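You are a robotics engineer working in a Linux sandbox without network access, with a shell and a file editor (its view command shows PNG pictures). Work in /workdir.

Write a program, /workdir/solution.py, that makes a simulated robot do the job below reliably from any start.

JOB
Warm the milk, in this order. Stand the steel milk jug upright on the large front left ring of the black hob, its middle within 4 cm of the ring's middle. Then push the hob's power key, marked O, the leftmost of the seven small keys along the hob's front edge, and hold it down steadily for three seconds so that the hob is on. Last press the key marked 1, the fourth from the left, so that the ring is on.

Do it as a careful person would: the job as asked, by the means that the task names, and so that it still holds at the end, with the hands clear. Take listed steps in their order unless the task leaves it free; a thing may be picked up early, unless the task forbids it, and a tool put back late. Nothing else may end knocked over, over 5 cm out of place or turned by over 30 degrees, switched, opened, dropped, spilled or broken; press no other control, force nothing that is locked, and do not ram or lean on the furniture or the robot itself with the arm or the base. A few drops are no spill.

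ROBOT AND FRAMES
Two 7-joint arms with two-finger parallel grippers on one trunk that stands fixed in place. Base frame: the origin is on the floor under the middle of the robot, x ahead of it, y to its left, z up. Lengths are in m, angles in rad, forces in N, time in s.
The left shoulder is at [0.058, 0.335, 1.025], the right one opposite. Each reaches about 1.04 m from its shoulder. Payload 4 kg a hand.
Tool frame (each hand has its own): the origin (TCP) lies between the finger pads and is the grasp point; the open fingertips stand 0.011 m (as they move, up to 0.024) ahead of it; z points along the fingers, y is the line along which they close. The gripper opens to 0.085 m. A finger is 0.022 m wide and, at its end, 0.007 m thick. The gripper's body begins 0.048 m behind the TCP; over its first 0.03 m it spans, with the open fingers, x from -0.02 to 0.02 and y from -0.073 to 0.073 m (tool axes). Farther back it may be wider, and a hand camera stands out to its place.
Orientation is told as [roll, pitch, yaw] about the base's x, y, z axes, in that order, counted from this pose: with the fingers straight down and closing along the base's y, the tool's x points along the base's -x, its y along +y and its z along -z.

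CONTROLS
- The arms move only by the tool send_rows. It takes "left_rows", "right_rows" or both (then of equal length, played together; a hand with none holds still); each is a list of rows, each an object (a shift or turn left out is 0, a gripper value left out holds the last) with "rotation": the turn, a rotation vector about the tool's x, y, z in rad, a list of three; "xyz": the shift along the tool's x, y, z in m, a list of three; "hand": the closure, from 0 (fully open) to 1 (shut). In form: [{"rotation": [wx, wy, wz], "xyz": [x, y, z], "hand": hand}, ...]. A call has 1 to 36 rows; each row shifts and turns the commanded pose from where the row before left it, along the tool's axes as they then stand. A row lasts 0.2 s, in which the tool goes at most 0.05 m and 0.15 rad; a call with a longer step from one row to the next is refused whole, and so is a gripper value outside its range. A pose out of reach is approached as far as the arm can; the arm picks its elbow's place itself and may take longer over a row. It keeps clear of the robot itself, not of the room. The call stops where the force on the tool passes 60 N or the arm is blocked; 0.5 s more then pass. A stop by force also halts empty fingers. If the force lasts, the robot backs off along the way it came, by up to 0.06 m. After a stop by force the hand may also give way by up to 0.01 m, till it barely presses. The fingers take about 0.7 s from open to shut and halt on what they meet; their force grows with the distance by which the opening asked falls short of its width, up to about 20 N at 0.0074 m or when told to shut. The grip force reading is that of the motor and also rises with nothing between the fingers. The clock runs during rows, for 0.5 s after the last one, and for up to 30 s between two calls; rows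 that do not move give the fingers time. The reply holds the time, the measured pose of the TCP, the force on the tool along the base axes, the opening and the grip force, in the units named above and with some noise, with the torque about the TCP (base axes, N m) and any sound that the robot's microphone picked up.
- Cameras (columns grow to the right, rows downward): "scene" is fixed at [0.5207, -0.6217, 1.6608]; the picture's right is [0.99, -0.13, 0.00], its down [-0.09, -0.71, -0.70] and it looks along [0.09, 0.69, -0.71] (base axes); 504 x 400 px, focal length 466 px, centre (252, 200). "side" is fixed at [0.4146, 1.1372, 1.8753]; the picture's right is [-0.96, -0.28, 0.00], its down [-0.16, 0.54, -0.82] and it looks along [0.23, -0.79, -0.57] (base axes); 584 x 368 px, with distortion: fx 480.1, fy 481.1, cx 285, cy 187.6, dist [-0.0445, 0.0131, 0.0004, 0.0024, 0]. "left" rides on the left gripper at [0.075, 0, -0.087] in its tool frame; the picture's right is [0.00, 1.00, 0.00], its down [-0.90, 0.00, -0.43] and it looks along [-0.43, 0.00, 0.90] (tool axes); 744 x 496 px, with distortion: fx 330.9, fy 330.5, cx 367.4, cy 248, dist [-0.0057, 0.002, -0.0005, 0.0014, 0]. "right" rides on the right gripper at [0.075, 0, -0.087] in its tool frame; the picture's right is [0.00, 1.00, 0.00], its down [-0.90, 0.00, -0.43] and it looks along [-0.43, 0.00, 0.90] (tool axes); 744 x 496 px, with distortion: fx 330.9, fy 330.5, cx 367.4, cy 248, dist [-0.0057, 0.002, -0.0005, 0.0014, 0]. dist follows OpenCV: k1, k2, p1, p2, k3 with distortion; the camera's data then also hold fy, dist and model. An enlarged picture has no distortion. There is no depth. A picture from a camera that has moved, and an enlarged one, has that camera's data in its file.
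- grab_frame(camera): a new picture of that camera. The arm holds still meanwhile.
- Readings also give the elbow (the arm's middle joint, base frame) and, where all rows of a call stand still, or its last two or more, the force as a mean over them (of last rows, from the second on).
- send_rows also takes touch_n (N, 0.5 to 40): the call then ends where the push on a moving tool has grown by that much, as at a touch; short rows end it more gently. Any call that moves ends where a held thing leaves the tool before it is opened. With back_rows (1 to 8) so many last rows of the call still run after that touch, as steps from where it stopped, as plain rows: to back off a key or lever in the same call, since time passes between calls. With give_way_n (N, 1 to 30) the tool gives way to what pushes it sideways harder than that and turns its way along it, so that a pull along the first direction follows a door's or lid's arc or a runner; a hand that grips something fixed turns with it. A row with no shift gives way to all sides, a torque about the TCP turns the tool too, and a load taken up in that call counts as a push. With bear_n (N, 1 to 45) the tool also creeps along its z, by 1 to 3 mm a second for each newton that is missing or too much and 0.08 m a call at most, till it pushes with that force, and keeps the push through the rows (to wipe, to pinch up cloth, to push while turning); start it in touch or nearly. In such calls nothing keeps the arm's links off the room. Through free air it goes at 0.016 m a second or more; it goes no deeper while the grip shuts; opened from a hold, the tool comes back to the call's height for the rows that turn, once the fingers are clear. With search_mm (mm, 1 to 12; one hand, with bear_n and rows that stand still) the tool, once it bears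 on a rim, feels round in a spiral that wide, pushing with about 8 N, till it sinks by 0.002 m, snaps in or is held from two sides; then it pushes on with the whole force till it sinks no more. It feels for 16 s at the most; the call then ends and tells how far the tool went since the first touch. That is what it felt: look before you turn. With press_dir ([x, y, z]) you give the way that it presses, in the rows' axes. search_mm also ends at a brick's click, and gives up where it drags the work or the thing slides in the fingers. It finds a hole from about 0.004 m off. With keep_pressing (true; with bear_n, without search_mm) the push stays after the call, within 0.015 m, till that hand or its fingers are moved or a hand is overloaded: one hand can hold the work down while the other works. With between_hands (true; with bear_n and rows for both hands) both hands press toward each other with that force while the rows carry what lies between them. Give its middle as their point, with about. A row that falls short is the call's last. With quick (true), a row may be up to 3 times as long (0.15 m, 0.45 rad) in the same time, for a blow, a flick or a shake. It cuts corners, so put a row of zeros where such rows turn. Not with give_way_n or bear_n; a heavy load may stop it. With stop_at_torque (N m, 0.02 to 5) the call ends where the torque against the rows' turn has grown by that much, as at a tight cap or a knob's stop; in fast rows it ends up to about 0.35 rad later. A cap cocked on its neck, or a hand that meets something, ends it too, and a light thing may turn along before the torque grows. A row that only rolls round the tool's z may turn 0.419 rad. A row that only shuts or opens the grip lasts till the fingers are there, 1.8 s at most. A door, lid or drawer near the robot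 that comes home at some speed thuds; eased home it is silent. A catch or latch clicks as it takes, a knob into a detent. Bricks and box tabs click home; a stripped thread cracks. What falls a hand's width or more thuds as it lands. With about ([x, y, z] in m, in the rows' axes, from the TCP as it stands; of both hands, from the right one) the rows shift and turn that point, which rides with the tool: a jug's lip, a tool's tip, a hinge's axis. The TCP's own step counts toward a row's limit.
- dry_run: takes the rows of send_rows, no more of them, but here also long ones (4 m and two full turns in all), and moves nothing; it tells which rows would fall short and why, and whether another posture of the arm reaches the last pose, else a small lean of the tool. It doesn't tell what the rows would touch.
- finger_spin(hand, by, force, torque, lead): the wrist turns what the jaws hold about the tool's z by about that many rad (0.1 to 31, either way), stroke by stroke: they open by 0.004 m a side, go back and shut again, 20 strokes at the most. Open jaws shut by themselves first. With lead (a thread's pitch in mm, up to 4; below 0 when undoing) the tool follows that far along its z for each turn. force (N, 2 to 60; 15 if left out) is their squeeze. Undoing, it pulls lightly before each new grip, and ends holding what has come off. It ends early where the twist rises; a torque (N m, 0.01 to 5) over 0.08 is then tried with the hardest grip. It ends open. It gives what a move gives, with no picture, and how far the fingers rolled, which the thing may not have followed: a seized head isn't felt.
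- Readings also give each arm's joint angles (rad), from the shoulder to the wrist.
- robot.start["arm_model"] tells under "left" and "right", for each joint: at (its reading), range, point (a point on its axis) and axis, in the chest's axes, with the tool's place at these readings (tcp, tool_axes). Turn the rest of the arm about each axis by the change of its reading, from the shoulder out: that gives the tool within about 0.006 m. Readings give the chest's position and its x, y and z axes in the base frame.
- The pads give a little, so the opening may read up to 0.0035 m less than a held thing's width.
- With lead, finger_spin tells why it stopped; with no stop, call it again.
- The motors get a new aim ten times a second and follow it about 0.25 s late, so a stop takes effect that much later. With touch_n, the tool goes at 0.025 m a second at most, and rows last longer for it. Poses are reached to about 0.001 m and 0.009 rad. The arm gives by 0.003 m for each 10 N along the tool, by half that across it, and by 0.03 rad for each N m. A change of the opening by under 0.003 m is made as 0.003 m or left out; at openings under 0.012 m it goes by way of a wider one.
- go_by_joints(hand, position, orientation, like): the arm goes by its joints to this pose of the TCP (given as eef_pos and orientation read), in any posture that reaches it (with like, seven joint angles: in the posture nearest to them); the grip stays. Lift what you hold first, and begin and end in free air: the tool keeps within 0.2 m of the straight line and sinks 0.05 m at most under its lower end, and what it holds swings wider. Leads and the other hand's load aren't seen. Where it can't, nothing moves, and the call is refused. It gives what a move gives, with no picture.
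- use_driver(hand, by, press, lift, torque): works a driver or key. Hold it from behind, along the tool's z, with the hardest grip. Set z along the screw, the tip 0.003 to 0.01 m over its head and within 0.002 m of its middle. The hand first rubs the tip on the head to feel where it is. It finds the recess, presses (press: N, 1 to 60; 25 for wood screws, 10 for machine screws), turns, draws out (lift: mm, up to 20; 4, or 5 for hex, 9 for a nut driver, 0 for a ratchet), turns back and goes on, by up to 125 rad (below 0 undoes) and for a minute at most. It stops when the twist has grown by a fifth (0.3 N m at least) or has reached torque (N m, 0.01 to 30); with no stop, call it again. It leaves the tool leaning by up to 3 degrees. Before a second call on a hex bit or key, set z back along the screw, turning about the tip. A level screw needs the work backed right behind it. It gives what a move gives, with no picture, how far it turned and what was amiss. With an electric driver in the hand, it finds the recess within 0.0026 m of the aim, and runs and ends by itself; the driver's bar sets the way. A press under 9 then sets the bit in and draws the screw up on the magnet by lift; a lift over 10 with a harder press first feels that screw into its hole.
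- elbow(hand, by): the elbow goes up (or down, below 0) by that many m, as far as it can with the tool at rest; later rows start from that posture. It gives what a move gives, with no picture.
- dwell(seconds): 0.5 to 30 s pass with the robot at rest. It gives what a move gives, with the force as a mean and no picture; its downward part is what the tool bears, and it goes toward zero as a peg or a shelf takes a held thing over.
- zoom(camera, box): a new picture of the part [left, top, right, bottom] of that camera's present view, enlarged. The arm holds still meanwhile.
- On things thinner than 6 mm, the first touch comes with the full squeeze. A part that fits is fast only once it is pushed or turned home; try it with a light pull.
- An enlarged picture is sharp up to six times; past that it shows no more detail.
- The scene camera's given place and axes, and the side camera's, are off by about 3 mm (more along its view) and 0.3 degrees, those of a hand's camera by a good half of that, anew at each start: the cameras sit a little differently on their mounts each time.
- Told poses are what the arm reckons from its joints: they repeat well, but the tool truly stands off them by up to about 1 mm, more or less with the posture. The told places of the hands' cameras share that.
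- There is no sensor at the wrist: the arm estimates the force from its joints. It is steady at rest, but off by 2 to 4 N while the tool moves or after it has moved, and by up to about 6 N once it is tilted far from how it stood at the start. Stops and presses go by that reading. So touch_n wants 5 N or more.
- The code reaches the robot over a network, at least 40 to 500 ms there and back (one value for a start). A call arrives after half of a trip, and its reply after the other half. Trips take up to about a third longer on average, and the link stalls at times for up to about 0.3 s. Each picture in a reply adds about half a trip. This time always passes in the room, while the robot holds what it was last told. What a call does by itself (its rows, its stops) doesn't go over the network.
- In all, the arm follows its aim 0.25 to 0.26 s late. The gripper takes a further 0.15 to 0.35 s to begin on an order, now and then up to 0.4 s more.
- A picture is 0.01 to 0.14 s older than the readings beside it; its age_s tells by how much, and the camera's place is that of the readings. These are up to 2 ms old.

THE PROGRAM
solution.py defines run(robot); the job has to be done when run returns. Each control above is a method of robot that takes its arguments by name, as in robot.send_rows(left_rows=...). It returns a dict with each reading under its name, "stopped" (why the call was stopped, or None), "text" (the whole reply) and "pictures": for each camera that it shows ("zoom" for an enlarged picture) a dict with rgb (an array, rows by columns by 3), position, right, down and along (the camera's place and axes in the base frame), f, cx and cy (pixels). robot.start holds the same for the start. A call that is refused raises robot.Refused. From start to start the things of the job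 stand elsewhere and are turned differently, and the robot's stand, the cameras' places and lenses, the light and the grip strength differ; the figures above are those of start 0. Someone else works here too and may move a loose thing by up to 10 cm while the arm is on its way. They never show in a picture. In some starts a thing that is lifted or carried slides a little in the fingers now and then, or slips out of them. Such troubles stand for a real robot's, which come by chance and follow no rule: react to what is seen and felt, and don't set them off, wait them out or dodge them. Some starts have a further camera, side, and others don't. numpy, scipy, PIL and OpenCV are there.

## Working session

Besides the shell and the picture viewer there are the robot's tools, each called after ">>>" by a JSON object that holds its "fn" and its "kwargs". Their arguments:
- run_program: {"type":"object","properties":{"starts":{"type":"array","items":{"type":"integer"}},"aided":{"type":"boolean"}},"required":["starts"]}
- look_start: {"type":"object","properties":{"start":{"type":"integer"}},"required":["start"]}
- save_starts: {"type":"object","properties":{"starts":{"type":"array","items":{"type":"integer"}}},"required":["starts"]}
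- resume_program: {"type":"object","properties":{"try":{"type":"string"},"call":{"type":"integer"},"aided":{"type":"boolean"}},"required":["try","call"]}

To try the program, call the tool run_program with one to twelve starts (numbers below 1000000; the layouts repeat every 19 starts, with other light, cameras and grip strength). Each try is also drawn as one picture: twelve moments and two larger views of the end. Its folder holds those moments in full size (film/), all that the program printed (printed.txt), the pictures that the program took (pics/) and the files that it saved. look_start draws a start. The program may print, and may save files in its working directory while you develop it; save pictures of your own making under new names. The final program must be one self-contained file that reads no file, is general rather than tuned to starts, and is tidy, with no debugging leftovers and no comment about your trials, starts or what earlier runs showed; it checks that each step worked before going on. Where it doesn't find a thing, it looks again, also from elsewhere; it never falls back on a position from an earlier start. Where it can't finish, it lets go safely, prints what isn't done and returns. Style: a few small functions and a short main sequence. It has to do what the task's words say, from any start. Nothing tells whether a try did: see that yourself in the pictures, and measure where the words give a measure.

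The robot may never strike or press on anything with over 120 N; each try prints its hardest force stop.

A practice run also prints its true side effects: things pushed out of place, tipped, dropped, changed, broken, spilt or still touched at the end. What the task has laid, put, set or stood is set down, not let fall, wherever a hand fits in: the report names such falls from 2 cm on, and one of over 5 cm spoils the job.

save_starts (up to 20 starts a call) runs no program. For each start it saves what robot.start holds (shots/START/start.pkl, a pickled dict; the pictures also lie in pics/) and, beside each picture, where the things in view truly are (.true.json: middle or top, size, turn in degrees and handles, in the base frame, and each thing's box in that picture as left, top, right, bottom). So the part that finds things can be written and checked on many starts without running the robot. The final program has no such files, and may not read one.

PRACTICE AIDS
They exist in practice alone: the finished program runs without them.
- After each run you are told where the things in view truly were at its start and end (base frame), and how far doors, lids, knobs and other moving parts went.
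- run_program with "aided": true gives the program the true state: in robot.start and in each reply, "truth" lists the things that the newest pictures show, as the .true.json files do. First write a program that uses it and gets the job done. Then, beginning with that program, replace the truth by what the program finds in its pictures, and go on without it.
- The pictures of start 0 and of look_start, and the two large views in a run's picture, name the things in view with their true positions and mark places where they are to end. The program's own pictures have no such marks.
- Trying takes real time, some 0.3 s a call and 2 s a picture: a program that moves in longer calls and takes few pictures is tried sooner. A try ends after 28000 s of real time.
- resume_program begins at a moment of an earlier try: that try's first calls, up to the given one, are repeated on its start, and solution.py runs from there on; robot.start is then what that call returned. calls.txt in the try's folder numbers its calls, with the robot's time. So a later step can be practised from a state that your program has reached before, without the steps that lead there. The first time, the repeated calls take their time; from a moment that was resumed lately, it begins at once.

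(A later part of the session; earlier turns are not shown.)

```bash
cd /workdir; sed -n 330,490p dev/sol.py; cp dev/sol.py solution.py
```

```text
            np.radians(np.arange(-60, 61, 4)), np.radians(np.arange(35, 76, 5)), (0.06, 0.064, 0.068, 0.072))):
        poses = [grasp_pose(arm, jug, *grasp), grasp_pose(arm, hob, *grasp._replace(swing=0.0))]
        stretch = max(np.linalg.norm(point - WRIST_TO_TCP * axes[:, 2] - arm.shoulder) for point, axes in poses)
        room = room_for_hand(jug, *poses[0])
        from_the_front = np.cos(bearing(arm.shoulder, jug) + grasp.swing - hob[3]) > 0.15
        if from_the_front and stretch < WRIST_REACH and room > 0.003:
            merits[grasp] = (min(room, 0.01) - 0.004 * grasp.swing ** 2 - 0.008 * abs(grasp.tilt - 0.95)
                             - 0.3 * grasp.height - 0.05 * max(stretch - 0.69, 0))
    if not merits:
        raise Failure("no grasp of the jug is within reach")
    return max(merits, key=merits.get)


def plan_corner(view, jug, hob):
    """Where the way from the jug to the ring should bend to keep clear of things on the worktop."""
    edges = cv2.GaussianBlur(view.edges, (0, 0), 1.5)
    hull = np.vstack([arc(0 * UP, JUG_RADIUS + 0.008), arc(JUG_HEIGHT * UP, JUG_RADIUS), *HANDLE_OUTLINE * (1.1, 2, 1)])
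    cv2.fillConvexPoly(edges, np.int32(cv2.convexHull(view.pixels(placed(hull, jug)))), 0)
    points = worktop(hob)
    clutter = cKDTree(points[(view.sample(edges, points)[:, 2] > 0.2) & (beyond_glass(hob, points) > 0.015)])

    def cost(start, end):
        crowding = np.maximum(0.075 - clutter.query(np.linspace(start[:3], end[:3], 30))[0], 0)
        return apart(start, end) * (1 + 10000 * np.mean(crowding ** 2))

    corners = placed(grid(np.arange(-0.1, 0.1, 0.01), np.linspace(0, 1, 15) * from_ring(hob, jug)[1], [0.0]), hob)
    return min(corners, key=lambda corner: cost(jug, corner) + cost(corner, hob))


def stations(jug, corner, hob):
    """Short steps for the jug's foot; shorter at the glass's edge, where a slipped jug would trip."""
    foot, *ends = [np.append(place[:2], hob[2] + CARRY_HEIGHT) for place in (jug, corner, hob)]
    yield foot
    for end in ends:
        while apart(foot, end) > 0.002:
            gap = beyond_glass(hob, foot) - JUG_RADIUS
            step = min(gap + 0.018, 0.06) if gap > -0.008 else 0.06
            foot = foot + (end - foot) * min(step / apart(foot, end), 1)
            yield foot


# Doing

def take_jug(arm, jug, grasp):
    """Closes in on the jug, checking its place at each stage, and tells whether it is held."""
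    for back, higher, speed in ((0.09, 0.02, 0.15), (0.045, 0.0, 0.06), (0.0, 0.0, 0.04)):
        point, axes = grasp_pose(arm, jug, *grasp)
        arrived = arm.move(point - back * axes[:, 2] + higher * UP, axes, speed)
        jug, match = fit([arm.look()], RIM_OUTLINE, jug, 0.006, 0.002)
        if not arrived or match < 0.6:
            return False
    arm.send([{"hand": 1}])
    return 0.066 < arm.read("grip_width") < 0.08


def carry_jug(arm, jug, hob, grasp, corner):
    """Carries the jug to the ring, or as far as it stays fast in the grip, and sets it down there."""
    width, off = arm.read("grip_width"), arm.pose()[0] - grasp_pose(arm, jug, *grasp)[0]
    grasp = grasp._replace(height=grasp.height + off[2])
    for foot in stations(jug, corner, hob):
        swing = grasp.swing * min(apart(foot, hob) / apart(jug, hob), 1)
        arrived = arm.move(*grasp_pose(arm, foot, *grasp._replace(swing=swing)), speed=0.07)
        # The jug narrows toward its rim, so the fingers close as it slides down between them.
        if not arrived or arm.read("grip_width") < width - 0.0016:
            break
    point, axes = arm.pose()
    arm.move(point - (CARRY_HEIGHT + 2 * HOB_THICKNESS) * UP, axes, speed=0.015, touch_n=6)
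    return foot


def let_go(arm):
    arm.send([{"hand": 0}])
    point, axes = arm.pose()
    arm.move(point - 0.11 * axes[:, 2], axes, speed=0.07)


def place_jug(robot, arms, hob):
    """Takes, carries and sets down the jug until it is seen standing on the ring."""
    for turn in SURVEY_TURNS:
        guess, _ = spot_jug(survey(robot, arms, turn), worktop(hob))
        arm = take_arm(arms, guess + SPARE_REACH * heading(hob[3]), hob)
        for _ in range(8):
            jug, view = find_jug(arm, hob, guess)
            if jug is None:
                break
            if apart(jug, hob) < ON_RING:
                return
            grasp, corner = plan_grasp(arm, jug, hob), plan_corner(view, jug, hob)
            guess = carry_jug(arm, jug, hob, grasp, corner) if take_jug(arm, jug, grasp) else jug
            let_go(arm)
    raise Failure("the jug was not found, or would not stay in the grip")


def key_pose(hob, key, height):
    """The hand's pose with its shut fingertips that high over a key."""
    axes = tool_axes(hob[3], np.radians(28))
    return placed(key, hob) + height * UP - axes @ SHUT_FINGERTIP, axes


def press(arm, hob, key, seconds=0):
    """Pushes a key, harder until it clicks, and holds it down that long."""
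    point, axes = key_pose(hob, key, 0.008)
    if not (arm.move(*key_pose(hob, key, 0.03)) and arm.move(point, axes, speed=0.05)):
        raise Failure("the keys are out of reach")
    for force in (14, 24, 34, 44):
        arm.send([{}] * 5, bear_n=force, press_dir=(-UP @ axes).tolist(), keep_pressing=True)
        clicked = "click" in arm.reply["text"]
        if clicked:
            break
    if clicked and seconds:
        arm.robot.dwell(seconds=seconds)
    arm.move(*key_pose(hob, key, 0.04))
    if not clicked:
        raise Failure("a key does not click")


def ring_is_on(arm, hob):
    """Whether the ring's display shows its red figure."""
    arm.move(*key_pose(hob, POWER_KEY, 0.06))
    view, patch = arm.look(), np.linspace(-0.012, 0.012, 25)
    redness = view.sample(view.rgb, placed(RING_DISPLAY + grid(patch, patch, [0.0]), hob)) @ (1, -2, 1)
    return np.percentile(redness, 98) > 50


def switch_on(arm, hob):
    """Holds the power key for three seconds and presses key 1, until the ring is seen to be on."""
    arm.send([{"hand": 1}])
    for _ in range(3):
        press(arm, hob, POWER_KEY, seconds=3)
        press(arm, hob, RING_KEY)
        if ring_is_on(arm, hob):
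            arm.send([{"hand": 0}])
            return
    raise Failure("the ring's display stays dark")


def run(robot):
    arms = [Arm(robot, side) for side in ("left", "right")]
    for arm in arms:
        arm.unwind(*arm.rest_pose())
    try:
        undone = "standing the jug on the ring, and switching on the hob and the ring"
        hob = find_hob(robot, arms)
        place_jug(robot, arms, hob)
        undone = "switching on the hob and the ring"
        arm = take_arm(arms, placed(POWER_KEY, hob))
        switch_on(arm, hob)
        undone = "keeping the jug on the ring"
        jug, _ = find_jug(arm, hob, hob)
        if jug is None or apart(jug, hob) > OFF_RING:
            place_jug(robot, arms, hob)
    except (Failure, robot.Refused) as reason:
        print(f"Not done: {undone}; {reason}.")
    for arm in arms:
        arm.rest()
```

>>> {"fn": "run_program", "kwargs": {"starts": [100,101,102,103,104,105,106,107,108,109,110,111]}}

```text
start 100: the program ran to its end; ended at 112 s after 58 calls; force stops 0; side effects: none; picture: runs/018_start100/film.png
truly, at the start (base frame, m): milk jug middle [0.796, 0.321, 0.924], turned 97.0 degrees; hob front left ring top [0.84, -0.069, 0.886], turned -90.0 degrees; hob power key middle [0.679, -0.086, 0.886], slid to -0.0 (shut 0.0, open 0.002); hob one zone key middle [0.679, -0.226, 0.886], slid to -0.0 (shut 0.0, open 0.002)
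truly, at the end (base frame, m): milk jug middle [0.827, -0.069, 0.93], turned 75.0 degrees; hob front left ring top [0.84, -0.069, 0.886], turned -90.0 degrees; hob power key middle [0.679, -0.086, 0.886], slid to -0.0 (shut 0.0, open 0.002); hob one zone key middle [0.679, -0.226, 0.886], slid to -0.0 (shut 0.0, open 0.002); hob four zone key middle [0.679, -0.346, 0.886], slid to -0.0 (shut 0.0, open 0.002); hob three zone key middle [0.679, -0.306, 0.886], slid to -0.0 (shut 0.0, open 0.002); hob two zone key middle [0.679, -0.266, 0.886], slid to -0.0 (shut 0.0, open 0.002); dishwasher tablet middle [0.7, 0.236, 0.891], turned 175.0 degrees; dishwasher tablet middle [0.7, 0.19, 0.891], turned 179.0 degrees; tablet dish middle [0.7, 0.19, 0.887], turned 180.0 degrees; hob plus key middle [0.679, -0.166, 0.886], slid to -0.0 (shut 0.0, open 0.002); oven temperature dial middle [0.571, -0.386, 0.776], turned to -0.0 degrees (shut 0.0, open 260.0); dishwasher tablet middle [0.7, 0.144, 0.891], turned -177.0 degrees; hob minus key middle [0.679, -0.126, 0.886], slid to -0.0 (shut 0.0, open 0.002); espresso machine steam wand middle [0.895, 0.6, 1.186], slid to 0.075 (shut 0.0, open 0.075)
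truly, parts that move: hob power key slides from 0 (shut) to 2 (open) mm: -0 at the start, -0 to 1.4 on the way, -0 at the end; hob one zone key slides from 0 (shut) to 2 (open) mm: -0 at the start, -0 to 1.3 on the way, -0 at the end; dishwasher program dial turns from 0 (shut) to 240 (open) degrees: 0 at the start, 0 to 0 on the way, 0 at the end; espresso machine steam wand slides from 0 (shut) to 75 (open) mm: 75 at the start, 75 to 75 on the way, 75 at the end; dishwasher power button slides from 0 (shut) to 2 (open) mm: -0 at the start, -0 to -0 on the way, -0 at the end; hob four zone key slides from 0 (shut) to 2 (open) mm: -0 at the start, -0 to -0 on the way, -0 at the end; hob three zone key slides from 0 (shut) to 2 (open) mm: -0 at the start, -0 to -0 on the way, -0 at the end; hob two zone key slides from 0 (shut) to 2 (open) mm: -0 at the start, -0 to -0 on the way, -0 at the end

start 101: the program ran to its end; ended at 119 s after 59 calls; force stops 0; side effects: none; picture: runs/018_start101/film.png
truly, at the start (base frame, m): milk jug middle [0.85, 0.376, 0.924], turned 13.0 degrees; hob front left ring top [0.84, -0.069, 0.886], turned -90.0 degrees; hob power key middle [0.679, -0.086, 0.886], slid to -0.0 (shut 0.0, open 0.002); hob one zone key middle [0.679, -0.226, 0.886], slid to -0.0 (shut 0.0, open 0.002); hob minus key middle [0.679, -0.126, 0.886], slid to -0.0 (shut 0.0, open 0.002); hob plus key middle [0.679, -0.166, 0.886], slid to -0.0 (shut 0.0, open 0.002)
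truly, at the end (base frame, m): milk jug middle [0.854, -0.059, 0.93], turned -54.0 degrees; hob front left ring top [0.84, -0.069, 0.886], turned -90.0 degrees; hob power key middle [0.679, -0.086, 0.886], slid to -0.0 (shut 0.0, open 0.002); hob one zone key middle [0.679, -0.226, 0.886], slid to -0.0 (shut 0.0, open 0.002); hob four zone key middle [0.679, -0.346, 0.886], slid to -0.0 (shut 0.0, open 0.002); hob three zone key middle [0.679, -0.306, 0.886], slid to -0.0 (shut 0.0, open 0.002); hob two zone key middle [0.679, -0.266, 0.886], slid to -0.0 (shut 0.0, open 0.002); dishwasher tablet middle [0.7, 0.236, 0.891], turned 175.0 degrees; dishwasher tablet middle [0.7, 0.19, 0.891], turned 179.0 degrees; tablet dish middle [0.7, 0.19, 0.887], turned 180.0 degrees; hob plus key middle [0.679, -0.166, 0.886], slid to -0.0 (shut 0.0, open 0.002); oven temperature dial middle [0.571, -0.386, 0.776], turned to -0.0 degrees (shut 0.0, open 260.0); dishwasher tablet middle [0.7, 0.144, 0.891], turned -177.0 degrees; hob minus key middle [0.679, -0.126, 0.886], slid to -0.0 (shut 0.0, open 0.002); espresso machine steam wand middle [0.895, 0.6, 1.186], slid to 0.075 (shut 0.0, open 0.075)
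truly, parts that move: hob power key slides from 0 (shut) to 2 (open) mm: -0 at the start, -0 to 1.4 on the way, -0 at the end; hob one zone key slides from 0 (shut) to 2 (open) mm: -0 at the start, -0 to 1.4 on the way, -0 at the end; hob minus key slides from 0 (shut) to 2 (open) mm: -0 at the start, -0 to -0 on the way, -0 at the end; hob plus key slides from 0 (shut) to 2 (open) mm: -0 at the start, -0 to -0 on the way, -0 at the end; dishwasher program dial turns from 0 (shut) to 240 (open) degrees: 0 at the start, 0 to 0 on the way, 0 at the end; espresso machine steam wand slides from 0 (shut) to 75 (open) mm: 75 at the start, 75 to 75 on the way, 75 at the end; dishwasher power button slides from 0 (shut) to 2 (open) mm: -0 at the start, -0 to -0 on the way, -0 at the end; hob four zone key slides from 0 (shut) to 2 (open) mm: -0 at the start, -0 to -0 on the way, -0 at the end

start 102: the program ran to its end; ended at 137 s after 60 calls; force stops 0; side effects: none; picture: runs/018_start102/film.png
truly, at the start (base frame, m): milk jug middle [0.712, 0.334, 0.924], turned 68.0 degrees; hob front left ring top [0.84, -0.069, 0.886], turned -90.0 degrees; hob power key middle [0.679, -0.086, 0.886], slid to -0.0 (shut 0.0, open 0.002); hob one zone key middle [0.679, -0.226, 0.886], slid to -0.0 (shut 0.0, open 0.002)
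truly, at the end (base frame, m): milk jug middle [0.83, -0.061, 0.93], turned 46.0 degrees; hob front left ring top [0.84, -0.069, 0.886], turned -90.0 degrees; hob power key middle [0.679, -0.086, 0.886], slid to -0.0 (shut 0.0, open 0.002); hob one zone key middle [0.679, -0.226, 0.886], slid to -0.0 (shut 0.0, open 0.002); hob four zone key middle [0.679, -0.346, 0.886], slid to -0.0 (shut 0.0, open 0.002); hob three zone key middle [0.679, -0.306, 0.886], slid to -0.0 (shut 0.0, open 0.002); hob two zone key middle [0.679, -0.266, 0.886], slid to -0.0 (shut 0.0, open 0.002); dishwasher tablet middle [0.7, 0.236, 0.891], turned 175.0 degrees; dishwasher tablet middle [0.7, 0.19, 0.891], turned 179.0 degrees; tablet dish middle [0.7, 0.19, 0.887], turned 180.0 degrees; hob plus key middle [0.679, -0.166, 0.886], slid to -0.0 (shut 0.0, open 0.002); oven temperature dial middle [0.571, -0.386, 0.776], turned to -0.0 degrees (shut 0.0, open 260.0); dishwasher tablet middle [0.7, 0.144, 0.891], turned -177.0 degrees; hob minus key middle [0.679, -0.126, 0.886], slid to -0.0 (shut 0.0, open 0.002); espresso machine steam wand middle [0.895, 0.6, 1.186], slid to 0.075 (shut 0.0, open 0.075)
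truly, parts that move: hob power key slides from 0 (shut) to 2 (open) mm: -0 at the start, -0 to 1.4 on the way, -0 at the end; hob one zone key slides from 0 (shut) to 2 (open) mm: -0 at the start, -0 to 1.4 on the way, -0 at the end; dishwasher program dial turns from 0 (shut) to 240 (open) degrees: 0 at the start, 0 to 0 on the way, 0 at the end; espresso machine steam wand slides from 0 (shut) to 75 (open) mm: 75 at the start, 75 to 75 on the way, 75 at the end; dishwasher power button slides from 0 (shut) to 2 (open) mm: -0 at the start, -0 to -0 on the way, -0 at the end; hob four zone key slides from 0 (shut) to 2 (open) mm: -0 at the start, -0 to -0 on the way, -0 at the end; hob three zone key slides from 0 (shut) to 2 (open) mm: -0 at the start, -0 to -0 on the way, -0 at the end; hob two zone key slides from 0 (shut) to 2 (open) mm: -0 at the start, -0 to -0 on the way, -0 at the end

start 103: the program ran to its end; ended at 105 s after 57 calls; force stops 0; side effects: none; picture: runs/018_start103/film.png
truly, at the start (base frame, m): milk jug middle [0.818, 0.217, 0.924], turned -121.0 degrees; hob front left ring top [0.84, -0.069, 0.886], turned -90.0 degrees; hob power key middle [0.679, -0.086, 0.886], slid to -0.0 (shut 0.0, open 0.002); hob one zone key middle [0.679, -0.226, 0.886], slid to -0.0 (shut 0.0, open 0.002); hob two zone key middle [0.679, -0.266, 0.886], slid to -0.0 (shut 0.0, open 0.002); hob plus key middle [0.679, -0.166, 0.886], slid to -0.0 (shut 0.0, open 0.002); hob three zone key middle [0.679, -0.306, 0.886], slid to -0.0 (shut 0.0, open 0.002); hob minus key middle [0.679, -0.126, 0.886], slid to -0.0 (shut 0.0, open 0.002); hob four zone key middle [0.679, -0.346, 0.886], slid to -0.0 (shut 0.0, open 0.002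); oven temperature dial middle [0.571, -0.386, 0.776], turned to -0.0 degrees (shut 0.0, open 260.0); oven mode dial middle [0.572, -0.046, 0.776], turned to -0.0 degrees (shut 0.0, open 270.0)
truly, at the end (base frame, m): milk jug middle [0.851, -0.08, 0.93], turned -140.0 degrees; hob front left ring top [0.84, -0.069, 0.886], turned -90.0 degrees; hob power key middle [0.679, -0.086, 0.886], slid to -0.0 (shut 0.0, open 0.002); hob one zone key middle [0.679, -0.226, 0.886], slid to -0.0 (shut 0.0, open 0.002); hob four zone key middle [0.679, -0.346, 0.886], slid to -0.0 (shut 0.0, open 0.002); hob three zone key middle [0.679, -0.306, 0.886], slid to -0.0 (shut 0.0, open 0.002); hob two zone key middle [0.679, -0.266, 0.886], slid to -0.0 (shut 0.0, open 0.002); dishwasher tablet middle [0.7, 0.236, 0.891], turned 175.0 degrees; dishwasher tablet middle [0.7, 0.19, 0.891], turned 179.0 degrees; tablet dish middle [0.7, 0.19, 0.887], turned 180.0 degrees; hob plus key middle [0.679, -0.166, 0.886], slid to -0.0 (shut 0.0, open 0.002); oven temperature dial middle [0.571, -0.386, 0.776], turned to -0.0 degrees (shut 0.0, open 260.0); dishwasher tablet middle [0.7, 0.144, 0.891], turned -177.0 degrees; hob minus key middle [0.679, -0.126, 0.886], slid to -0.0 (shut 0.0, open 0.002); espresso machine steam wand middle [0.895, 0.6, 1.186], slid to 0.075 (shut 0.0, open 0.075)
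truly, parts that move: hob power key slides from 0 (shut) to 2 (open) mm: -0 at the start, -0 to 1.4 on the way, -0 at the end; hob one zone key slides from 0 (shut) to 2 (open) mm: -0 at the start, -0 to 1.5 on the way, -0 at the end; hob two zone key slides from 0 (shut) to 2 (open) mm: -0 at the start, -0 to -0 on the way, -0 at the end; hob plus key slides from 0 (shut) to 2 (open) mm: -0 at the start, -0 to -0 on the way, -0 at the end; hob three zone key slides from 0 (shut) to 2 (open) mm: -0 at the start, -0 to -0 on the way, -0 at the end; hob minus key slides from 0 (shut) to 2 (open) mm: -0 at the start, -0 to -0 on the way, -0 at the end; hob four zone key slides from 0 (shut) to 2 (open) mm: -0 at the start, -0 to -0 on the way, -0 at the end; oven temperature dial turns from 0 (shut) to 260 (open) degrees: -0 at the start, -0 to -0 on the way, -0 at the end

start 104: the program ran to its end; ended at 188 s after 102 calls; force stops 0; side effects: none; picture: runs/018_start104/film.png
truly, at the start (base frame, m): milk jug middle [0.885, -0.366, 0.924], turned -23.0 degrees; hob front left ring top [0.616, -0.642, 0.886], turned -135.0 degrees; hob power key middle [0.49, -0.541, 0.886], slid to -0.0 (shut 0.0, open 0.002); hob one zone key middle [0.391, -0.64, 0.886], slid to -0.0 (shut 0.0, open 0.002); hob minus key middle [0.462, -0.569, 0.886], slid to -0.0 (shut 0.0, open 0.002); hob plus key middle [0.433, -0.598, 0.886], slid to -0.0 (shut 0.0, open 0.002); hob two zone key middle [0.363, -0.668, 0.886], slid to -0.0 (shut 0.0, open 0.002); oven mode dial middle [0.442, -0.437, 0.776], turned to -0.0 degrees (shut 0.0, open 270.0); dishwasher tablet middle [0.668, -0.393, 0.891], turned 138.0 degrees; hob three zone key middle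 [0.334, -0.697, 0.886], slid to -0.0 (shut 0.0, open 0.002); dishwasher tablet middle [0.7, -0.361, 0.891], turned 134.0 degrees; tablet dish middle [0.7, -0.361, 0.887], turned 135.0 degrees; hob four zone key middle [0.306, -0.725, 0.886], slid to -0.0 (shut 0.0, open 0.002)
truly, at the end (base frame, m): milk jug middle [0.627, -0.635, 0.93], turned -57.0 degrees; hob front left ring top [0.616, -0.642, 0.886], turned -135.0 degrees; hob power key middle [0.49, -0.541, 0.886], slid to -0.0 (shut 0.0, open 0.002); hob one zone key middle [0.391, -0.64, 0.886], slid to -0.0 (shut 0.0, open 0.002); dishwasher tablet middle [0.668, -0.393, 0.891], turned 138.0 degrees; dishwasher tablet middle [0.7, -0.361, 0.891], turned 134.0 degrees; tablet dish middle [0.7, -0.361, 0.887], turned 135.0 degrees; dishwasher tablet middle [0.733, -0.328, 0.891], turned 130.0 degrees; hob minus key middle [0.462, -0.569, 0.886], slid to -0.0 (shut 0.0, open 0.002); hob plus key middle [0.433, -0.598, 0.886], slid to -0.0 (shut 0.0, open 0.002); oven mode dial middle [0.442, -0.437, 0.776], turned to -0.0 degrees (shut 0.0, open 270.0); dishwasher start button middle [0.604, -0.325, 0.755], slid to -0.0 (shut 0.0, open 0.002); hob two zone key middle [0.363, -0.668, 0.886], slid to -0.0 (shut 0.0, open 0.002)
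truly, parts that move: hob power key slides from 0 (shut) to 2 (open) mm: -0 at the start, -0 to 1.4 on the way, -0 at the end; hob one zone key slides from 0 (shut) to 2 (open) mm: -0 at the start, -0 to 1.4 on the way, -0 at the end; hob minus key slides from 0 (shut) to 2 (open) mm: -0 at the start, -0 to -0 on the way, -0 at the end; hob plus key slides from 0 (shut) to 2 (open) mm: -0 at the start, -0 to -0 on the way, -0 at the end; hob two zone key slides from 0 (shut) to 2 (open) mm: -0 at the start, -0 to -0 on the way, -0 at the end; oven mode dial turns from 0 (shut) to 270 (open) degrees: -0 at the start, -0 to -0 on the way, -0 at the end; hob three zone key slides from 0 (shut) to 2 (open) mm: -0 at the start, -0 to -0 on the way, -0 at the end; hob four zone key slides from 0 (shut) to 2 (open) mm: -0 at the start, -0 to -0 on the way, -0 at the end

start 105: the program ran to its end; ended at 131 s after 76 calls; force stops 0; side effects: none; picture: runs/018_start105/film.png
truly, at the start (base frame, m): milk jug middle [0.721, 0.394, 0.924], turned -24.0 degrees; hob front left ring top [0.84, -0.068, 0.886], turned -90.0 degrees; hob power key middle [0.679, -0.086, 0.886], slid to -0.0 (shut 0.0, open 0.002); hob one zone key middle [0.679, -0.226, 0.886], slid to -0.0 (shut 0.0, open 0.002); hob two zone key middle [0.679, -0.266, 0.886], slid to -0.0 (shut 0.0, open 0.002); hob plus key middle [0.679, -0.166, 0.886], slid to -0.0 (shut 0.0, open 0.002); hob three zone key middle [0.679, -0.306, 0.886], slid to -0.0 (shut 0.0, open 0.002); hob minus key middle [0.679, -0.126, 0.886], slid to -0.0 (shut 0.0, open 0.002); hob four zone key middle [0.679, -0.346, 0.886], slid to -0.0 (shut 0.0, open 0.002)
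truly, at the end (base frame, m): milk jug middle [0.853, -0.06, 0.93], turned -72.0 degrees; hob front left ring top [0.84, -0.068, 0.886], turned -90.0 degrees; hob power key middle [0.679, -0.086, 0.886], slid to -0.0 (shut 0.0, open 0.002); hob one zone key middle [0.679, -0.226, 0.886], slid to -0.0 (shut 0.0, open 0.002); hob four zone key middle [0.679, -0.346, 0.886], slid to -0.0 (shut 0.0, open 0.002); hob three zone key middle [0.679, -0.306, 0.886], slid to -0.0 (shut 0.0, open 0.002); hob two zone key middle [0.679, -0.266, 0.886], slid to -0.0 (shut 0.0, open 0.002); dishwasher tablet middle [0.7, 0.236, 0.891], turned 175.0 degrees; dishwasher tablet middle [0.7, 0.19, 0.891], turned 179.0 degrees; tablet dish middle [0.7, 0.19, 0.887], turned -180.0 degrees; hob plus key middle [0.679, -0.166, 0.886], slid to -0.0 (shut 0.0, open 0.002); oven temperature dial middle [0.572, -0.386, 0.776], turned to -0.0 degrees (shut 0.0, open 260.0); dishwasher tablet middle [0.7, 0.144, 0.891], turned -177.0 degrees; hob minus key middle [0.679, -0.126, 0.886], slid to -0.0 (shut 0.0, open 0.002)
truly, parts that move: hob power key slides from 0 (shut) to 2 (open) mm: -0 at the start, -0 to 1.4 on the way, -0 at the end; hob one zone key slides from 0 (shut) to 2 (open) mm: -0 at the start, -0 to 1.4 on the way, -0 at the end; hob two zone key slides from 0 (shut) to 2 (open) mm: -0 at the start, -0 to -0 on the way, -0 at the end; hob plus key slides from 0 (shut) to 2 (open) mm: -0 at the start, -0 to -0 on the way, -0 at the end; hob three zone key slides from 0 (shut) to 2 (open) mm: -0 at the start, -0 to -0 on the way, -0 at the end; hob minus key slides from 0 (shut) to 2 (open) mm: -0 at the start, -0 to -0 on the way, -0 at the end; hob four zone key slides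 from 0 (shut) to 2 (open) mm: -0 at the start, -0 to -0 on the way, -0 at the end; dishwasher program dial turns from 0 (shut) to 240 (open) degrees: 0 at the start, 0 to 0 on the way, 0 at the end

start 106: the program ran to its end; ended at 119 s after 59 calls; force stops 0; side effects: none; picture: runs/018_start106/film.png
truly, at the start (base frame, m): milk jug middle [0.848, -0.3, 0.924], turned 140.0 degrees; hob front left ring top [0.616, -0.642, 0.886], turned -135.0 degrees; hob power key middle [0.49, -0.541, 0.886], slid to -0.0 (shut 0.0, open 0.002); hob one zone key middle [0.391, -0.64, 0.886], slid to -0.0 (shut 0.0, open 0.002); hob minus key middle [0.462, -0.569, 0.886], slid to -0.0 (shut 0.0, open 0.002); hob plus key middle [0.433, -0.598, 0.886], slid to -0.0 (shut 0.0, open 0.002)
truly, at the end (base frame, m): milk jug middle [0.606, -0.639, 0.93], turned 80.0 degrees; hob front left ring top [0.616, -0.642, 0.886], turned -135.0 degrees; hob power key middle [0.49, -0.541, 0.886], slid to -0.0 (shut 0.0, open 0.002); hob one zone key middle [0.391, -0.64, 0.886], slid to -0.0 (shut 0.0, open 0.002); dishwasher tablet middle [0.668, -0.393, 0.891], turned 138.0 degrees; dishwasher tablet middle [0.7, -0.361, 0.891], turned 134.0 degrees; tablet dish middle [0.7, -0.361, 0.887], turned 135.0 degrees; dishwasher tablet middle [0.733, -0.328, 0.891], turned 130.0 degrees; hob minus key middle [0.462, -0.569, 0.886], slid to -0.0 (shut 0.0, open 0.002); hob plus key middle [0.433, -0.598, 0.886], slid to -0.0 (shut 0.0, open 0.002); oven mode dial middle [0.442, -0.437, 0.776], turned to -0.0 degrees (shut 0.0, open 270.0); hob two zone key middle [0.363, -0.668, 0.886], slid to -0.0 (shut 0.0, open 0.002)
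truly, parts that move: hob power key slides from 0 (shut) to 2 (open) mm: -0 at the start, -0 to 1.4 on the way, -0 at the end; hob one zone key slides from 0 (shut) to 2 (open) mm: -0 at the start, -0 to 1.4 on the way, -0 at the end; hob minus key slides from 0 (shut) to 2 (open) mm: -0 at the start, -0 to -0 on the way, -0 at the end; hob plus key slides from 0 (shut) to 2 (open) mm: -0 at the start, -0 to -0 on the way, -0 at the end; oven mode dial turns from 0 (shut) to 270 (open) degrees: -0 at the start, -0 to -0 on the way, -0 at the end; dishwasher start button slides from 0 (shut) to 2 (open) mm: -0 at the start, -0 to -0 on the way, -0 at the end; hob two zone key slides from 0 (shut) to 2 (open) mm: -0 at the start, -0 to -0 on the way, -0 at the end; oven temperature dial turns from 0 (shut) to 260 (open) degrees: -0 at the start, -0 to -0 on the way, -0 at the end

start 107: the program ran to its end; ended at 108 s after 56 calls; force stops 0; side effects: none; picture: runs/018_start107/film.png
truly, at the start (base frame, m): milk jug middle [0.842, 0.214, 0.924], turned 132.0 degrees; hob front left ring top [0.84, -0.069, 0.886], turned -90.0 degrees; hob power key middle [0.679, -0.086, 0.886], slid to -0.0 (shut 0.0, open 0.002); hob one zone key middle [0.679, -0.226, 0.886], slid to -0.0 (shut 0.0, open 0.002)
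truly, at the end (base frame, m): milk jug middle [0.825, -0.066, 0.93], turned 80.0 degrees; hob front left ring top [0.84, -0.069, 0.886], turned -90.0 degrees; hob power key middle [0.679, -0.086, 0.886], slid to -0.0 (shut 0.0, open 0.002); hob one zone key middle [0.679, -0.226, 0.886], slid to -0.0 (shut 0.0, open 0.002); hob four zone key middle [0.679, -0.346, 0.886], slid to -0.0 (shut 0.0, open 0.002); hob three zone key middle [0.679, -0.306, 0.886], slid to -0.0 (shut 0.0, open 0.002); hob two zone key middle [0.679, -0.266, 0.886], slid to -0.0 (shut 0.0, open 0.002); dishwasher tablet middle [0.7, 0.236, 0.891], turned 175.0 degrees; dishwasher tablet middle [0.7, 0.19, 0.891], turned 179.0 degrees; hob plus key middle [0.679, -0.166, 0.886], slid to -0.0 (shut 0.0, open 0.002); tablet dish middle [0.7, 0.19, 0.887], turned 180.0 degrees; oven temperature dial middle [0.571, -0.386, 0.776], turned to -0.0 degrees (shut 0.0, open 260.0); dishwasher tablet middle [0.7, 0.144, 0.891], turned -177.0 degrees; hob minus key middle [0.679, -0.126, 0.886], slid to -0.0 (shut 0.0, open 0.002); dishwasher program dial middle [0.598, 0.397, 0.761], turned to 0.0 degrees (shut 0.0, open 240.0); espresso machine steam wand middle [0.895, 0.6, 1.186], slid to 0.075 (shut 0.0, open 0.075)
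truly, parts that move: hob power key slides from 0 (shut) to 2 (open) mm: -0 at the start, -0 to 1.4 on the way, -0 at the end; hob one zone key slides from 0 (shut) to 2 (open) mm: -0 at the start, -0 to 1.3 on the way, -0 at the end; dishwasher program dial turns from 0 (shut) to 240 (open) degrees: 0 at the start, 0 to 0 on the way, 0 at the end; espresso machine steam wand slides from 0 (shut) to 75 (open) mm: 75 at the start, 75 to 75 on the way, 75 at the end; dishwasher power button slides from 0 (shut) to 2 (open) mm: -0 at the start, -0 to -0 on the way, -0 at the end; hob four zone key slides from 0 (shut) to 2 (open) mm: -0 at the start, -0 to -0 on the way, -0 at the end; hob three zone key slides from 0 (shut) to 2 (open) mm: -0 at the start, -0 to -0 on the way, -0 at the end; hob two zone key slides from 0 (shut) to 2 (open) mm: -0 at the start, -0 to -0 on the way, -0 at the end

start 108: the program ran to its end; ended at 125 s after 60 calls; force stops 0; side effects: none; picture: runs/018_start108/film.png
truly, at the start (base frame, m): milk jug middle [0.742, 0.398, 0.924], turned 125.0 degrees; hob front left ring top [0.84, -0.069, 0.886], turned -90.0 degrees; hob power key middle [0.679, -0.086, 0.886], slid to -0.0 (shut 0.0, open 0.002); hob one zone key middle [0.679, -0.226, 0.886], slid to -0.0 (shut 0.0, open 0.002); hob plus key middle [0.679, -0.166, 0.886], slid to -0.0 (shut 0.0, open 0.002)
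truly, at the end (base frame, m): milk jug middle [0.825, -0.069, 0.93], turned 84.0 degrees; hob front left ring top [0.84, -0.069, 0.886], turned -90.0 degrees; hob power key middle [0.679, -0.086, 0.886], slid to -0.0 (shut 0.0, open 0.002); hob one zone key middle [0.679, -0.226, 0.886], slid to -0.0 (shut 0.0, open 0.002); hob four zone key middle [0.679, -0.346, 0.886], slid to -0.0 (shut 0.0, open 0.002); hob three zone key middle [0.679, -0.306, 0.886], slid to -0.0 (shut 0.0, open 0.002); hob two zone key middle [0.679, -0.266, 0.886], slid to -0.0 (shut 0.0, open 0.002); dishwasher tablet middle [0.7, 0.236, 0.891], turned 175.0 degrees; dishwasher tablet middle [0.7, 0.19, 0.891], turned 179.0 degrees; tablet dish middle [0.7, 0.19, 0.887], turned 180.0 degrees; hob plus key middle [0.679, -0.166, 0.886], slid to -0.0 (shut 0.0, open 0.002); oven temperature dial middle [0.571, -0.386, 0.776], turned to -0.0 degrees (shut 0.0, open 260.0); dishwasher tablet middle [0.7, 0.144, 0.891], turned -177.0 degrees; hob minus key middle [0.679, -0.126, 0.886], slid to -0.0 (shut 0.0, open 0.002); espresso machine steam wand middle [0.895, 0.6, 1.186], slid to 0.075 (shut 0.0, open 0.075)
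truly, parts that move: hob power key slides from 0 (shut) to 2 (open) mm: -0 at the start, -0 to 1.4 on the way, -0 at the end; hob one zone key slides from 0 (shut) to 2 (open) mm: -0 at the start, -0 to 1.3 on the way, -0 at the end; hob plus key slides from 0 (shut) to 2 (open) mm: -0 at the start, -0 to -0 on the way, -0 at the end; dishwasher program dial turns from 0 (shut) to 240 (open) degrees: 0 at the start, 0 to 0 on the way, 0 at the end; espresso machine steam wand slides from 0 (shut) to 75 (open) mm: 75 at the start, 75 to 75 on the way, 75 at the end; dishwasher power button slides from 0 (shut) to 2 (open) mm: -0 at the start, -0 to -0 on the way, -0 at the end; hob four zone key slides from 0 (shut) to 2 (open) mm: -0 at the start, -0 to -0 on the way, -0 at the end; hob three zone key slides from 0 (shut) to 2 (open) mm: -0 at the start, -0 to -0 on the way, -0 at the end

start 109: the program ran to its end; ended at 121 s after 55 calls; force stops 0; side effects: none; picture: runs/018_start109/film.png
truly, at the start (base frame, m): milk jug middle [0.888, 0.186, 0.924], turned 93.0 degrees; hob front left ring top [0.84, -0.019, 0.886], turned -90.0 degrees; hob power key middle [0.679, -0.036, 0.886], slid to -0.0 (shut 0.0, open 0.002); hob one zone key middle [0.679, -0.176, 0.886], slid to -0.0 (shut 0.0, open 0.002)
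truly, at the end (base frame, m): milk jug middle [0.825, -0.015, 0.93], turned 79.0 degrees; hob front left ring top [0.84, -0.019, 0.886], turned -90.0 degrees; hob power key middle [0.679, -0.036, 0.886], slid to -0.0 (shut 0.0, open 0.002); hob one zone key middle [0.679, -0.176, 0.886], slid to -0.0 (shut 0.0, open 0.002); hob four zone key middle [0.679, -0.296, 0.886], slid to -0.0 (shut 0.0, open 0.002); dishwasher tablet middle [0.7, 0.286, 0.891], turned 175.0 degrees; hob three zone key middle [0.679, -0.256, 0.886], slid to -0.0 (shut 0.0, open 0.002); dishwasher tablet middle [0.7, 0.24, 0.891], turned 179.0 degrees; tablet dish middle [0.7, 0.24, 0.887], turned 180.0 degrees; hob two zone key middle [0.679, -0.216, 0.886], slid to -0.0 (shut 0.0, open 0.002); dishwasher tablet middle [0.7, 0.194, 0.891], turned -177.0 degrees; oven temperature dial middle [0.572, -0.336, 0.776], turned to -0.0 degrees (shut 0.0, open 260.0); hob plus key middle [0.679, -0.116, 0.886], slid to -0.0 (shut 0.0, open 0.002); espresso machine steam wand middle [0.895, 0.65, 1.186], slid to 0.075 (shut 0.0, open 0.075); hob minus key middle [0.679, -0.076, 0.886], slid to -0.0 (shut 0.0, open 0.002); chopping board middle [0.775, -0.66, 0.897], turned 180.0 degrees
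truly, parts that move: hob power key slides from 0 (shut) to 2 (open) mm: -0 at the start, -0 to 1.4 on the way, -0 at the end; hob one zone key slides from 0 (shut) to 2 (open) mm: -0 at the start, -0 to 1.4 on the way, -0 at the end; dishwasher program dial turns from 0 (shut) to 240 (open) degrees: 0 at the start, 0 to 0 on the way, 0 at the end; espresso machine steam wand slides from 0 (shut) to 75 (open) mm: 75 at the start, 75 to 75 on the way, 75 at the end; dishwasher power button slides from 0 (shut) to 2 (open) mm: -0 at the start, -0 to -0 on the way, -0 at the end; hob four zone key slides from 0 (shut) to 2 (open) mm: -0 at the start, -0 to -0 on the way, -0 at the end; hob three zone key slides from 0 (shut) to 2 (open) mm: -0 at the start, -0 to -0 on the way, -0 at the end; hob two zone key slides from 0 (shut) to 2 (open) mm: -0 at the start, -0 to -0 on the way, -0 at the end

start 110: the program ran to its end; ended at 110 s after 57 calls; force stops 0; side effects: none; picture: runs/018_start110/film.png
truly, at the start (base frame, m): milk jug middle [0.847, 0.23, 0.924], turned -157.0 degrees; hob front left ring top [0.84, -0.068, 0.886], turned -90.0 degrees; hob power key middle [0.679, -0.086, 0.886], slid to -0.0 (shut 0.0, open 0.002); hob one zone key middle [0.679, -0.226, 0.886], slid to -0.0 (shut 0.0, open 0.002); hob two zone key middle [0.679, -0.266, 0.886], slid to -0.0 (shut 0.0, open 0.002); hob three zone key middle [0.679, -0.306, 0.886], slid to -0.0 (shut 0.0, open 0.002); hob plus key middle [0.679, -0.166, 0.886], slid to -0.0 (shut 0.0, open 0.002); hob four zone key middle [0.679, -0.346, 0.886], slid to -0.0 (shut 0.0, open 0.002); hob minus key middle [0.679, -0.126, 0.886], slid to -0.0 (shut 0.0, open 0.002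); oven temperature dial middle [0.572, -0.386, 0.776], turned to -0.0 degrees (shut 0.0, open 260.0); oven mode dial middle [0.572, -0.046, 0.776], turned to -0.0 degrees (shut 0.0, open 270.0)
truly, at the end (base frame, m): milk jug middle [0.844, -0.082, 0.93], turned -173.0 degrees; hob front left ring top [0.84, -0.068, 0.886], turned -90.0 degrees; hob power key middle [0.679, -0.086, 0.886], slid to -0.0 (shut 0.0, open 0.002); hob one zone key middle [0.679, -0.226, 0.886], slid to -0.0 (shut 0.0, open 0.002); hob four zone key middle [0.679, -0.346, 0.886], slid to -0.0 (shut 0.0, open 0.002); hob three zone key middle [0.679, -0.306, 0.886], slid to -0.0 (shut 0.0, open 0.002); hob two zone key middle [0.679, -0.266, 0.886], slid to -0.0 (shut 0.0, open 0.002); dishwasher tablet middle [0.7, 0.236, 0.891], turned 175.0 degrees; dishwasher tablet middle [0.7, 0.19, 0.891], turned 179.0 degrees; tablet dish middle [0.7, 0.19, 0.887], turned -180.0 degrees; hob plus key middle [0.679, -0.166, 0.886], slid to -0.0 (shut 0.0, open 0.002); oven temperature dial middle [0.572, -0.386, 0.776], turned to -0.0 degrees (shut 0.0, open 260.0); dishwasher tablet middle [0.7, 0.144, 0.891], turned -177.0 degrees; hob minus key middle [0.679, -0.126, 0.886], slid to -0.0 (shut 0.0, open 0.002); espresso machine steam wand middle [0.895, 0.6, 1.186], slid to 0.075 (shut 0.0, open 0.075)
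truly, parts that move: hob power key slides from 0 (shut) to 2 (open) mm: -0 at the start, -0 to 1.4 on the way, -0 at the end; hob one zone key slides from 0 (shut) to 2 (open) mm: -0 at the start, -0 to 1.4 on the way, -0 at the end; hob two zone key slides from 0 (shut) to 2 (open) mm: -0 at the start, -0 to -0 on the way, -0 at the end; hob three zone key slides from 0 (shut) to 2 (open) mm: -0 at the start, -0 to -0 on the way, -0 at the end; hob plus key slides from 0 (shut) to 2 (open) mm: -0 at the start, -0 to -0 on the way, -0 at the end; hob four zone key slides from 0 (shut) to 2 (open) mm: -0 at the start, -0 to -0 on the way, -0 at the end; hob minus key slides from 0 (shut) to 2 (open) mm: -0 at the start, -0 to -0 on the way, -0 at the end; oven temperature dial turns from 0 (shut) to 260 (open) degrees: -0 at the start, -0 to -0 on the way, -0 at the end

start 111: the program ran to its end; ended at 110 s after 60 calls; force stops 0; side effects: none; picture: runs/018_start111/film.png
truly, at the start (base frame, m): milk jug middle [0.8, 0.413, 0.924], turned 111.0 degrees; hob front left ring top [0.84, -0.069, 0.886], turned -90.0 degrees; hob power key middle [0.679, -0.086, 0.886], slid to -0.0 (shut 0.0, open 0.002); hob one zone key middle [0.679, -0.226, 0.886], slid to -0.0 (shut 0.0, open 0.002); dishwasher tablet middle [0.7, 0.144, 0.891], turned -177.0 degrees; dishwasher tablet middle [0.7, 0.19, 0.891], turned 179.0 degrees; tablet dish middle [0.7, 0.19, 0.887], turned 180.0 degrees; dishwasher tablet middle [0.7, 0.236, 0.891], turned 175.0 degrees; dishwasher start button middle [0.607, 0.147, 0.755], slid to -0.0 (shut 0.0, open 0.002); oven mode dial middle [0.572, -0.046, 0.776], turned to -0.0 degrees (shut 0.0, open 270.0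); hob minus key middle [0.679, -0.126, 0.886], slid to -0.0 (shut 0.0, open 0.002); hob plus key middle [0.679, -0.166, 0.886], slid to -0.0 (shut 0.0, open 0.002)
truly, at the end (base frame, m): milk jug middle [0.826, -0.067, 0.93], turned 77.0 degrees; hob front left ring top [0.84, -0.069, 0.886], turned -90.0 degrees; hob power key middle [0.679, -0.086, 0.886], slid to -0.0 (shut 0.0, open 0.002); hob one zone key middle [0.679, -0.226, 0.886], slid to -0.0 (shut 0.0, open 0.002); hob four zone key middle [0.679, -0.346, 0.886], slid to -0.0 (shut 0.0, open 0.002); hob three zone key middle [0.679, -0.306, 0.886], slid to -0.0 (shut 0.0, open 0.002); hob two zone key middle [0.679, -0.266, 0.886], slid to -0.0 (shut 0.0, open 0.002); dishwasher tablet middle [0.7, 0.236, 0.891], turned 175.0 degrees; dishwasher tablet middle [0.7, 0.19, 0.891], turned 179.0 degrees; tablet dish middle [0.7, 0.19, 0.887], turned 180.0 degrees; hob plus key middle [0.679, -0.166, 0.886], slid to -0.0 (shut 0.0, open 0.002); oven temperature dial middle [0.571, -0.386, 0.776], turned to -0.0 degrees (shut 0.0, open 260.0); dishwasher tablet middle [0.7, 0.144, 0.891], turned -177.0 degrees; hob minus key middle [0.679, -0.126, 0.886], slid to -0.0 (shut 0.0, open 0.002); espresso machine steam wand middle [0.895, 0.6, 1.186], slid to 0.075 (shut 0.0, open 0.075)
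truly, parts that move: hob power key slides from 0 (shut) to 2 (open) mm: -0 at the start, -0 to 1.3 on the way, -0 at the end; hob one zone key slides from 0 (shut) to 2 (open) mm: -0 at the start, -0 to 1.4 on the way, -0 at the end; dishwasher start button slides from 0 (shut) to 2 (open) mm: -0 at the start, -0 to -0 on the way, -0 at the end; oven mode dial turns from 0 (shut) to 270 (open) degrees: -0 at the start, -0 to -0 on the way, -0 at the end; hob minus key slides from 0 (shut) to 2 (open) mm: -0 at the start, -0 to -0 on the way, -0 at the end; hob plus key slides from 0 (shut) to 2 (open) mm: -0 at the start, -0 to -0 on the way, -0 at the end; dishwasher program dial turns from 0 (shut) to 240 (open) degrees: 0 at the start, 0 to 0 on the way, 0 at the end; espresso machine steam wand slides from 0 (shut) to 75 (open) mm: 75 at the start, 75 to 75 on the way, 75 at the end
```

```bash
cd /workdir; cmp dev/sol.py solution.py && echo same; for d in runs/018_*; do echo "$d: printed=[$(cat $d/printed.txt)]"; done; ls runs/018_start104 runs/018_start104/film; ls runs/018_start104/pics | tail -8; cut -c1-200 runs/018_start104/calls.txt
```

```text
same
runs/018_start100: printed=[]
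runs/018_start101: printed=[]
runs/018_start102: printed=[]
runs/018_start103: printed=[]
runs/018_start104: printed=[]
runs/018_start105: printed=[]
runs/018_start106: printed=[]
runs/018_start107: printed=[]
runs/018_start108: printed=[]
runs/018_start109: printed=[]
runs/018_start110: printed=[]
runs/018_start111: printed=[]
runs/018_start104:
calls.txt
film
film.png
pics
printed.txt
solution.py

runs/018_start104/film:
00_0s.png
01_17s.png
02_32s.png
03_49s.png
04_62s.png
05_79s.png
06_91s.png
07_110s.png
08_125s.png
09_149s.png
10_168s.png
11_188s.png
105_right.json
105_right.png
120_right.json
120_right.png
123_right.json
123_right.png
125_right.json
125_right.png
1 8.0 s go_by_joints
2 16.6 s go_by_joints
3 16.8 s grab_frame
4 17.2 s grab_frame
5 17.6 s grab_frame
6 18.0 s grab_frame
7 27.6 s send_rows
8 27.9 s grab_frame
9 31.8 s send_rows
10 32.1 s grab_frame
11 32.4 s grab_frame
12 32.8 s grab_frame
13 33.2 s grab_frame
14 36.9 s send_rows
15 37.2 s grab_frame
16 39.5 s send_rows
17 39.7 s grab_frame
18 43.6 s send_rows
19 43.8 s grab_frame
20 46.3 s send_rows
21 46.5 s grab_frame
22 49.0 s send_rows
23 49.2 s grab_frame
24 51.5 s send_rows
25 52.8 s send_rows
26 55.5 s send_rows
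27 57.3 s send_rows
28 58.6 s send_rows
29 61.5 s send_rows
30 64.2 s send_rows
31 64.5 s grab_frame
32 66.6 s send_rows
33 66.8 s grab_frame
34 70.7 s send_rows
35 70.9 s grab_frame
36 73.5 s send_rows
37 73.7 s grab_frame
38 76.2 s send_rows
39 76.5 s grab_frame
40 78.5 s send_rows
41 79.9 s send_rows
42 82.5 s send_rows
43 84.2 s send_rows
44 85.6 s send_rows
45 88.5 s send_rows
46 91.4 s send_rows
47 91.6 s grab_frame
48 93.5 s send_rows
49 93.7 s grab_frame
50 97.6 s send_rows
51 97.9 s grab_frame
52 100.3 s send_rows
53 100.6 s grab_frame
54 103.1 s send_rows
55 103.3 s grab_frame
56 105.4 s send_rows
57 106.7 s send_rows
58 109.6 s send_rows
59 111.4 s send_rows
60 112.9 s send_rows
61 115.8 s send_rows
62 118.5 s send_rows
63 118.8 s grab_frame
64 120.4 s send_rows
65 120.7 s grab_frame
66 125.0 s send_rows
67 125.2 s grab_frame
68 127.7 s send_rows
69 127.9 s grab_frame
70 130.5 s send_rows
71 130.7 s grab_frame
72 132.7 s send_rows
73 134.0 s send_rows
74 135.8 s send_rows
75 137.9 s send_rows
76 140.1 s send_rows
77 142.0 s send_rows
78 144.3 s send_rows
79 145.7 s send_rows
80 148.6 s send_rows
81 152.8 s send_rows
82 153.0 s grab_frame
83 154.3 s send_rows
84 154.5 s grab_frame
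85 157.6 s send_rows
86 160.6 s send_rows
87 162.1 s send_rows
88 163.8 s send_rows
89 167.6 s dwell
90 168.9 s send_rows
91 171.1 s send_rows
92 172.6 s send_rows
93 174.3 s send_rows
94 175.7 s send_rows
95 177.8 s send_rows
96 178.1 s grab_frame
97 180.2 s send_rows
98 182.8 s send_rows
99 183.0 s grab_frame
100 184.3 s send_rows
101 184.5 s grab_frame
102 188.3 s send_rows
```

```bash
cd /workdir; cut -c1-200 runs/018_start105/calls.txt; cat dev/m.py
```

```text
1 8.5 s go_by_joints
2 16.3 s go_by_joints
3 16.4 s grab_frame
4 16.5 s grab_frame
5 16.6 s grab_frame
6 16.7 s grab_frame
7 25.4 s send_rows
8 25.4 s grab_frame
9 28.1 s send_rows
10 28.1 s grab_frame
11 28.2 s grab_frame
12 28.3 s grab_frame
13 28.4 s grab_frame
14 32.5 s send_rows
15 32.5 s grab_frame
16 34.3 s send_rows
17 34.4 s grab_frame
18 37.5 s send_rows
19 37.6 s grab_frame
20 39.8 s send_rows
21 39.9 s grab_frame
22 42.1 s send_rows
23 42.1 s grab_frame
24 43.9 s send_rows
25 45.0 s send_rows
26 47.5 s send_rows
27 49.0 s send_rows
28 50.2 s send_rows
29 52.9 s send_rows
30 55.1 s send_rows
31 55.1 s grab_frame
32 56.7 s send_rows
33 56.8 s grab_frame
34 60.3 s send_rows
35 60.3 s grab_frame
36 62.6 s send_rows
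37 62.6 s grab_frame
38 64.9 s send_rows
39 64.9 s grab_frame
40 66.7 s send_rows
41 67.8 s send_rows
42 69.7 s send_rows
43 71.1 s send_rows
44 73.0 s send_rows
45 75.7 s send_rows
46 77.7 s send_rows
47 78.6 s send_rows
48 80.5 s send_rows
49 82.5 s send_rows
50 84.0 s send_rows
51 86.5 s send_rows
52 88.4 s send_rows
53 91.1 s send_rows
54 93.6 s send_rows
55 93.6 s grab_frame
56 94.8 s send_rows
57 94.9 s grab_frame
58 100.0 s send_rows
59 101.7 s send_rows
60 105.8 s send_rows
61 107.2 s send_rows
62 108.7 s send_rows
63 112.3 s dwell
64 113.6 s send_rows
65 115.5 s send_rows
66 116.8 s send_rows
67 118.4 s send_rows
68 119.5 s send_rows
69 121.5 s send_rows
70 121.5 s grab_frame
71 123.3 s send_rows
72 125.5 s send_rows
73 125.5 s grab_frame
74 126.7 s send_rows
75 126.8 s grab_frame
76 130.9 s send_rows
import sys,cv2,numpy as np
out,cols,w=sys.argv[1],int(sys.argv[2]),int(sys.argv[3]); ims=[cv2.imread(f) for f in sys.argv[4:]]
ims=[cv2.resize(i,(w,int(w*i.shape[0]/i.shape[1])),interpolation=cv2.INTER_AREA) for i in ims]
h=max(i.shape[0] for i in ims); ims=[np.pad(i,((0,h-i.shape[0]),(0,0),(0,0))) for i in ims]
while len(ims)%cols: ims.append(ims[0]*0)
cv2.imwrite(out,np.vstack([np.hstack(ims[i:i+cols]) for i in range(0,len(ims),cols)]))
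```

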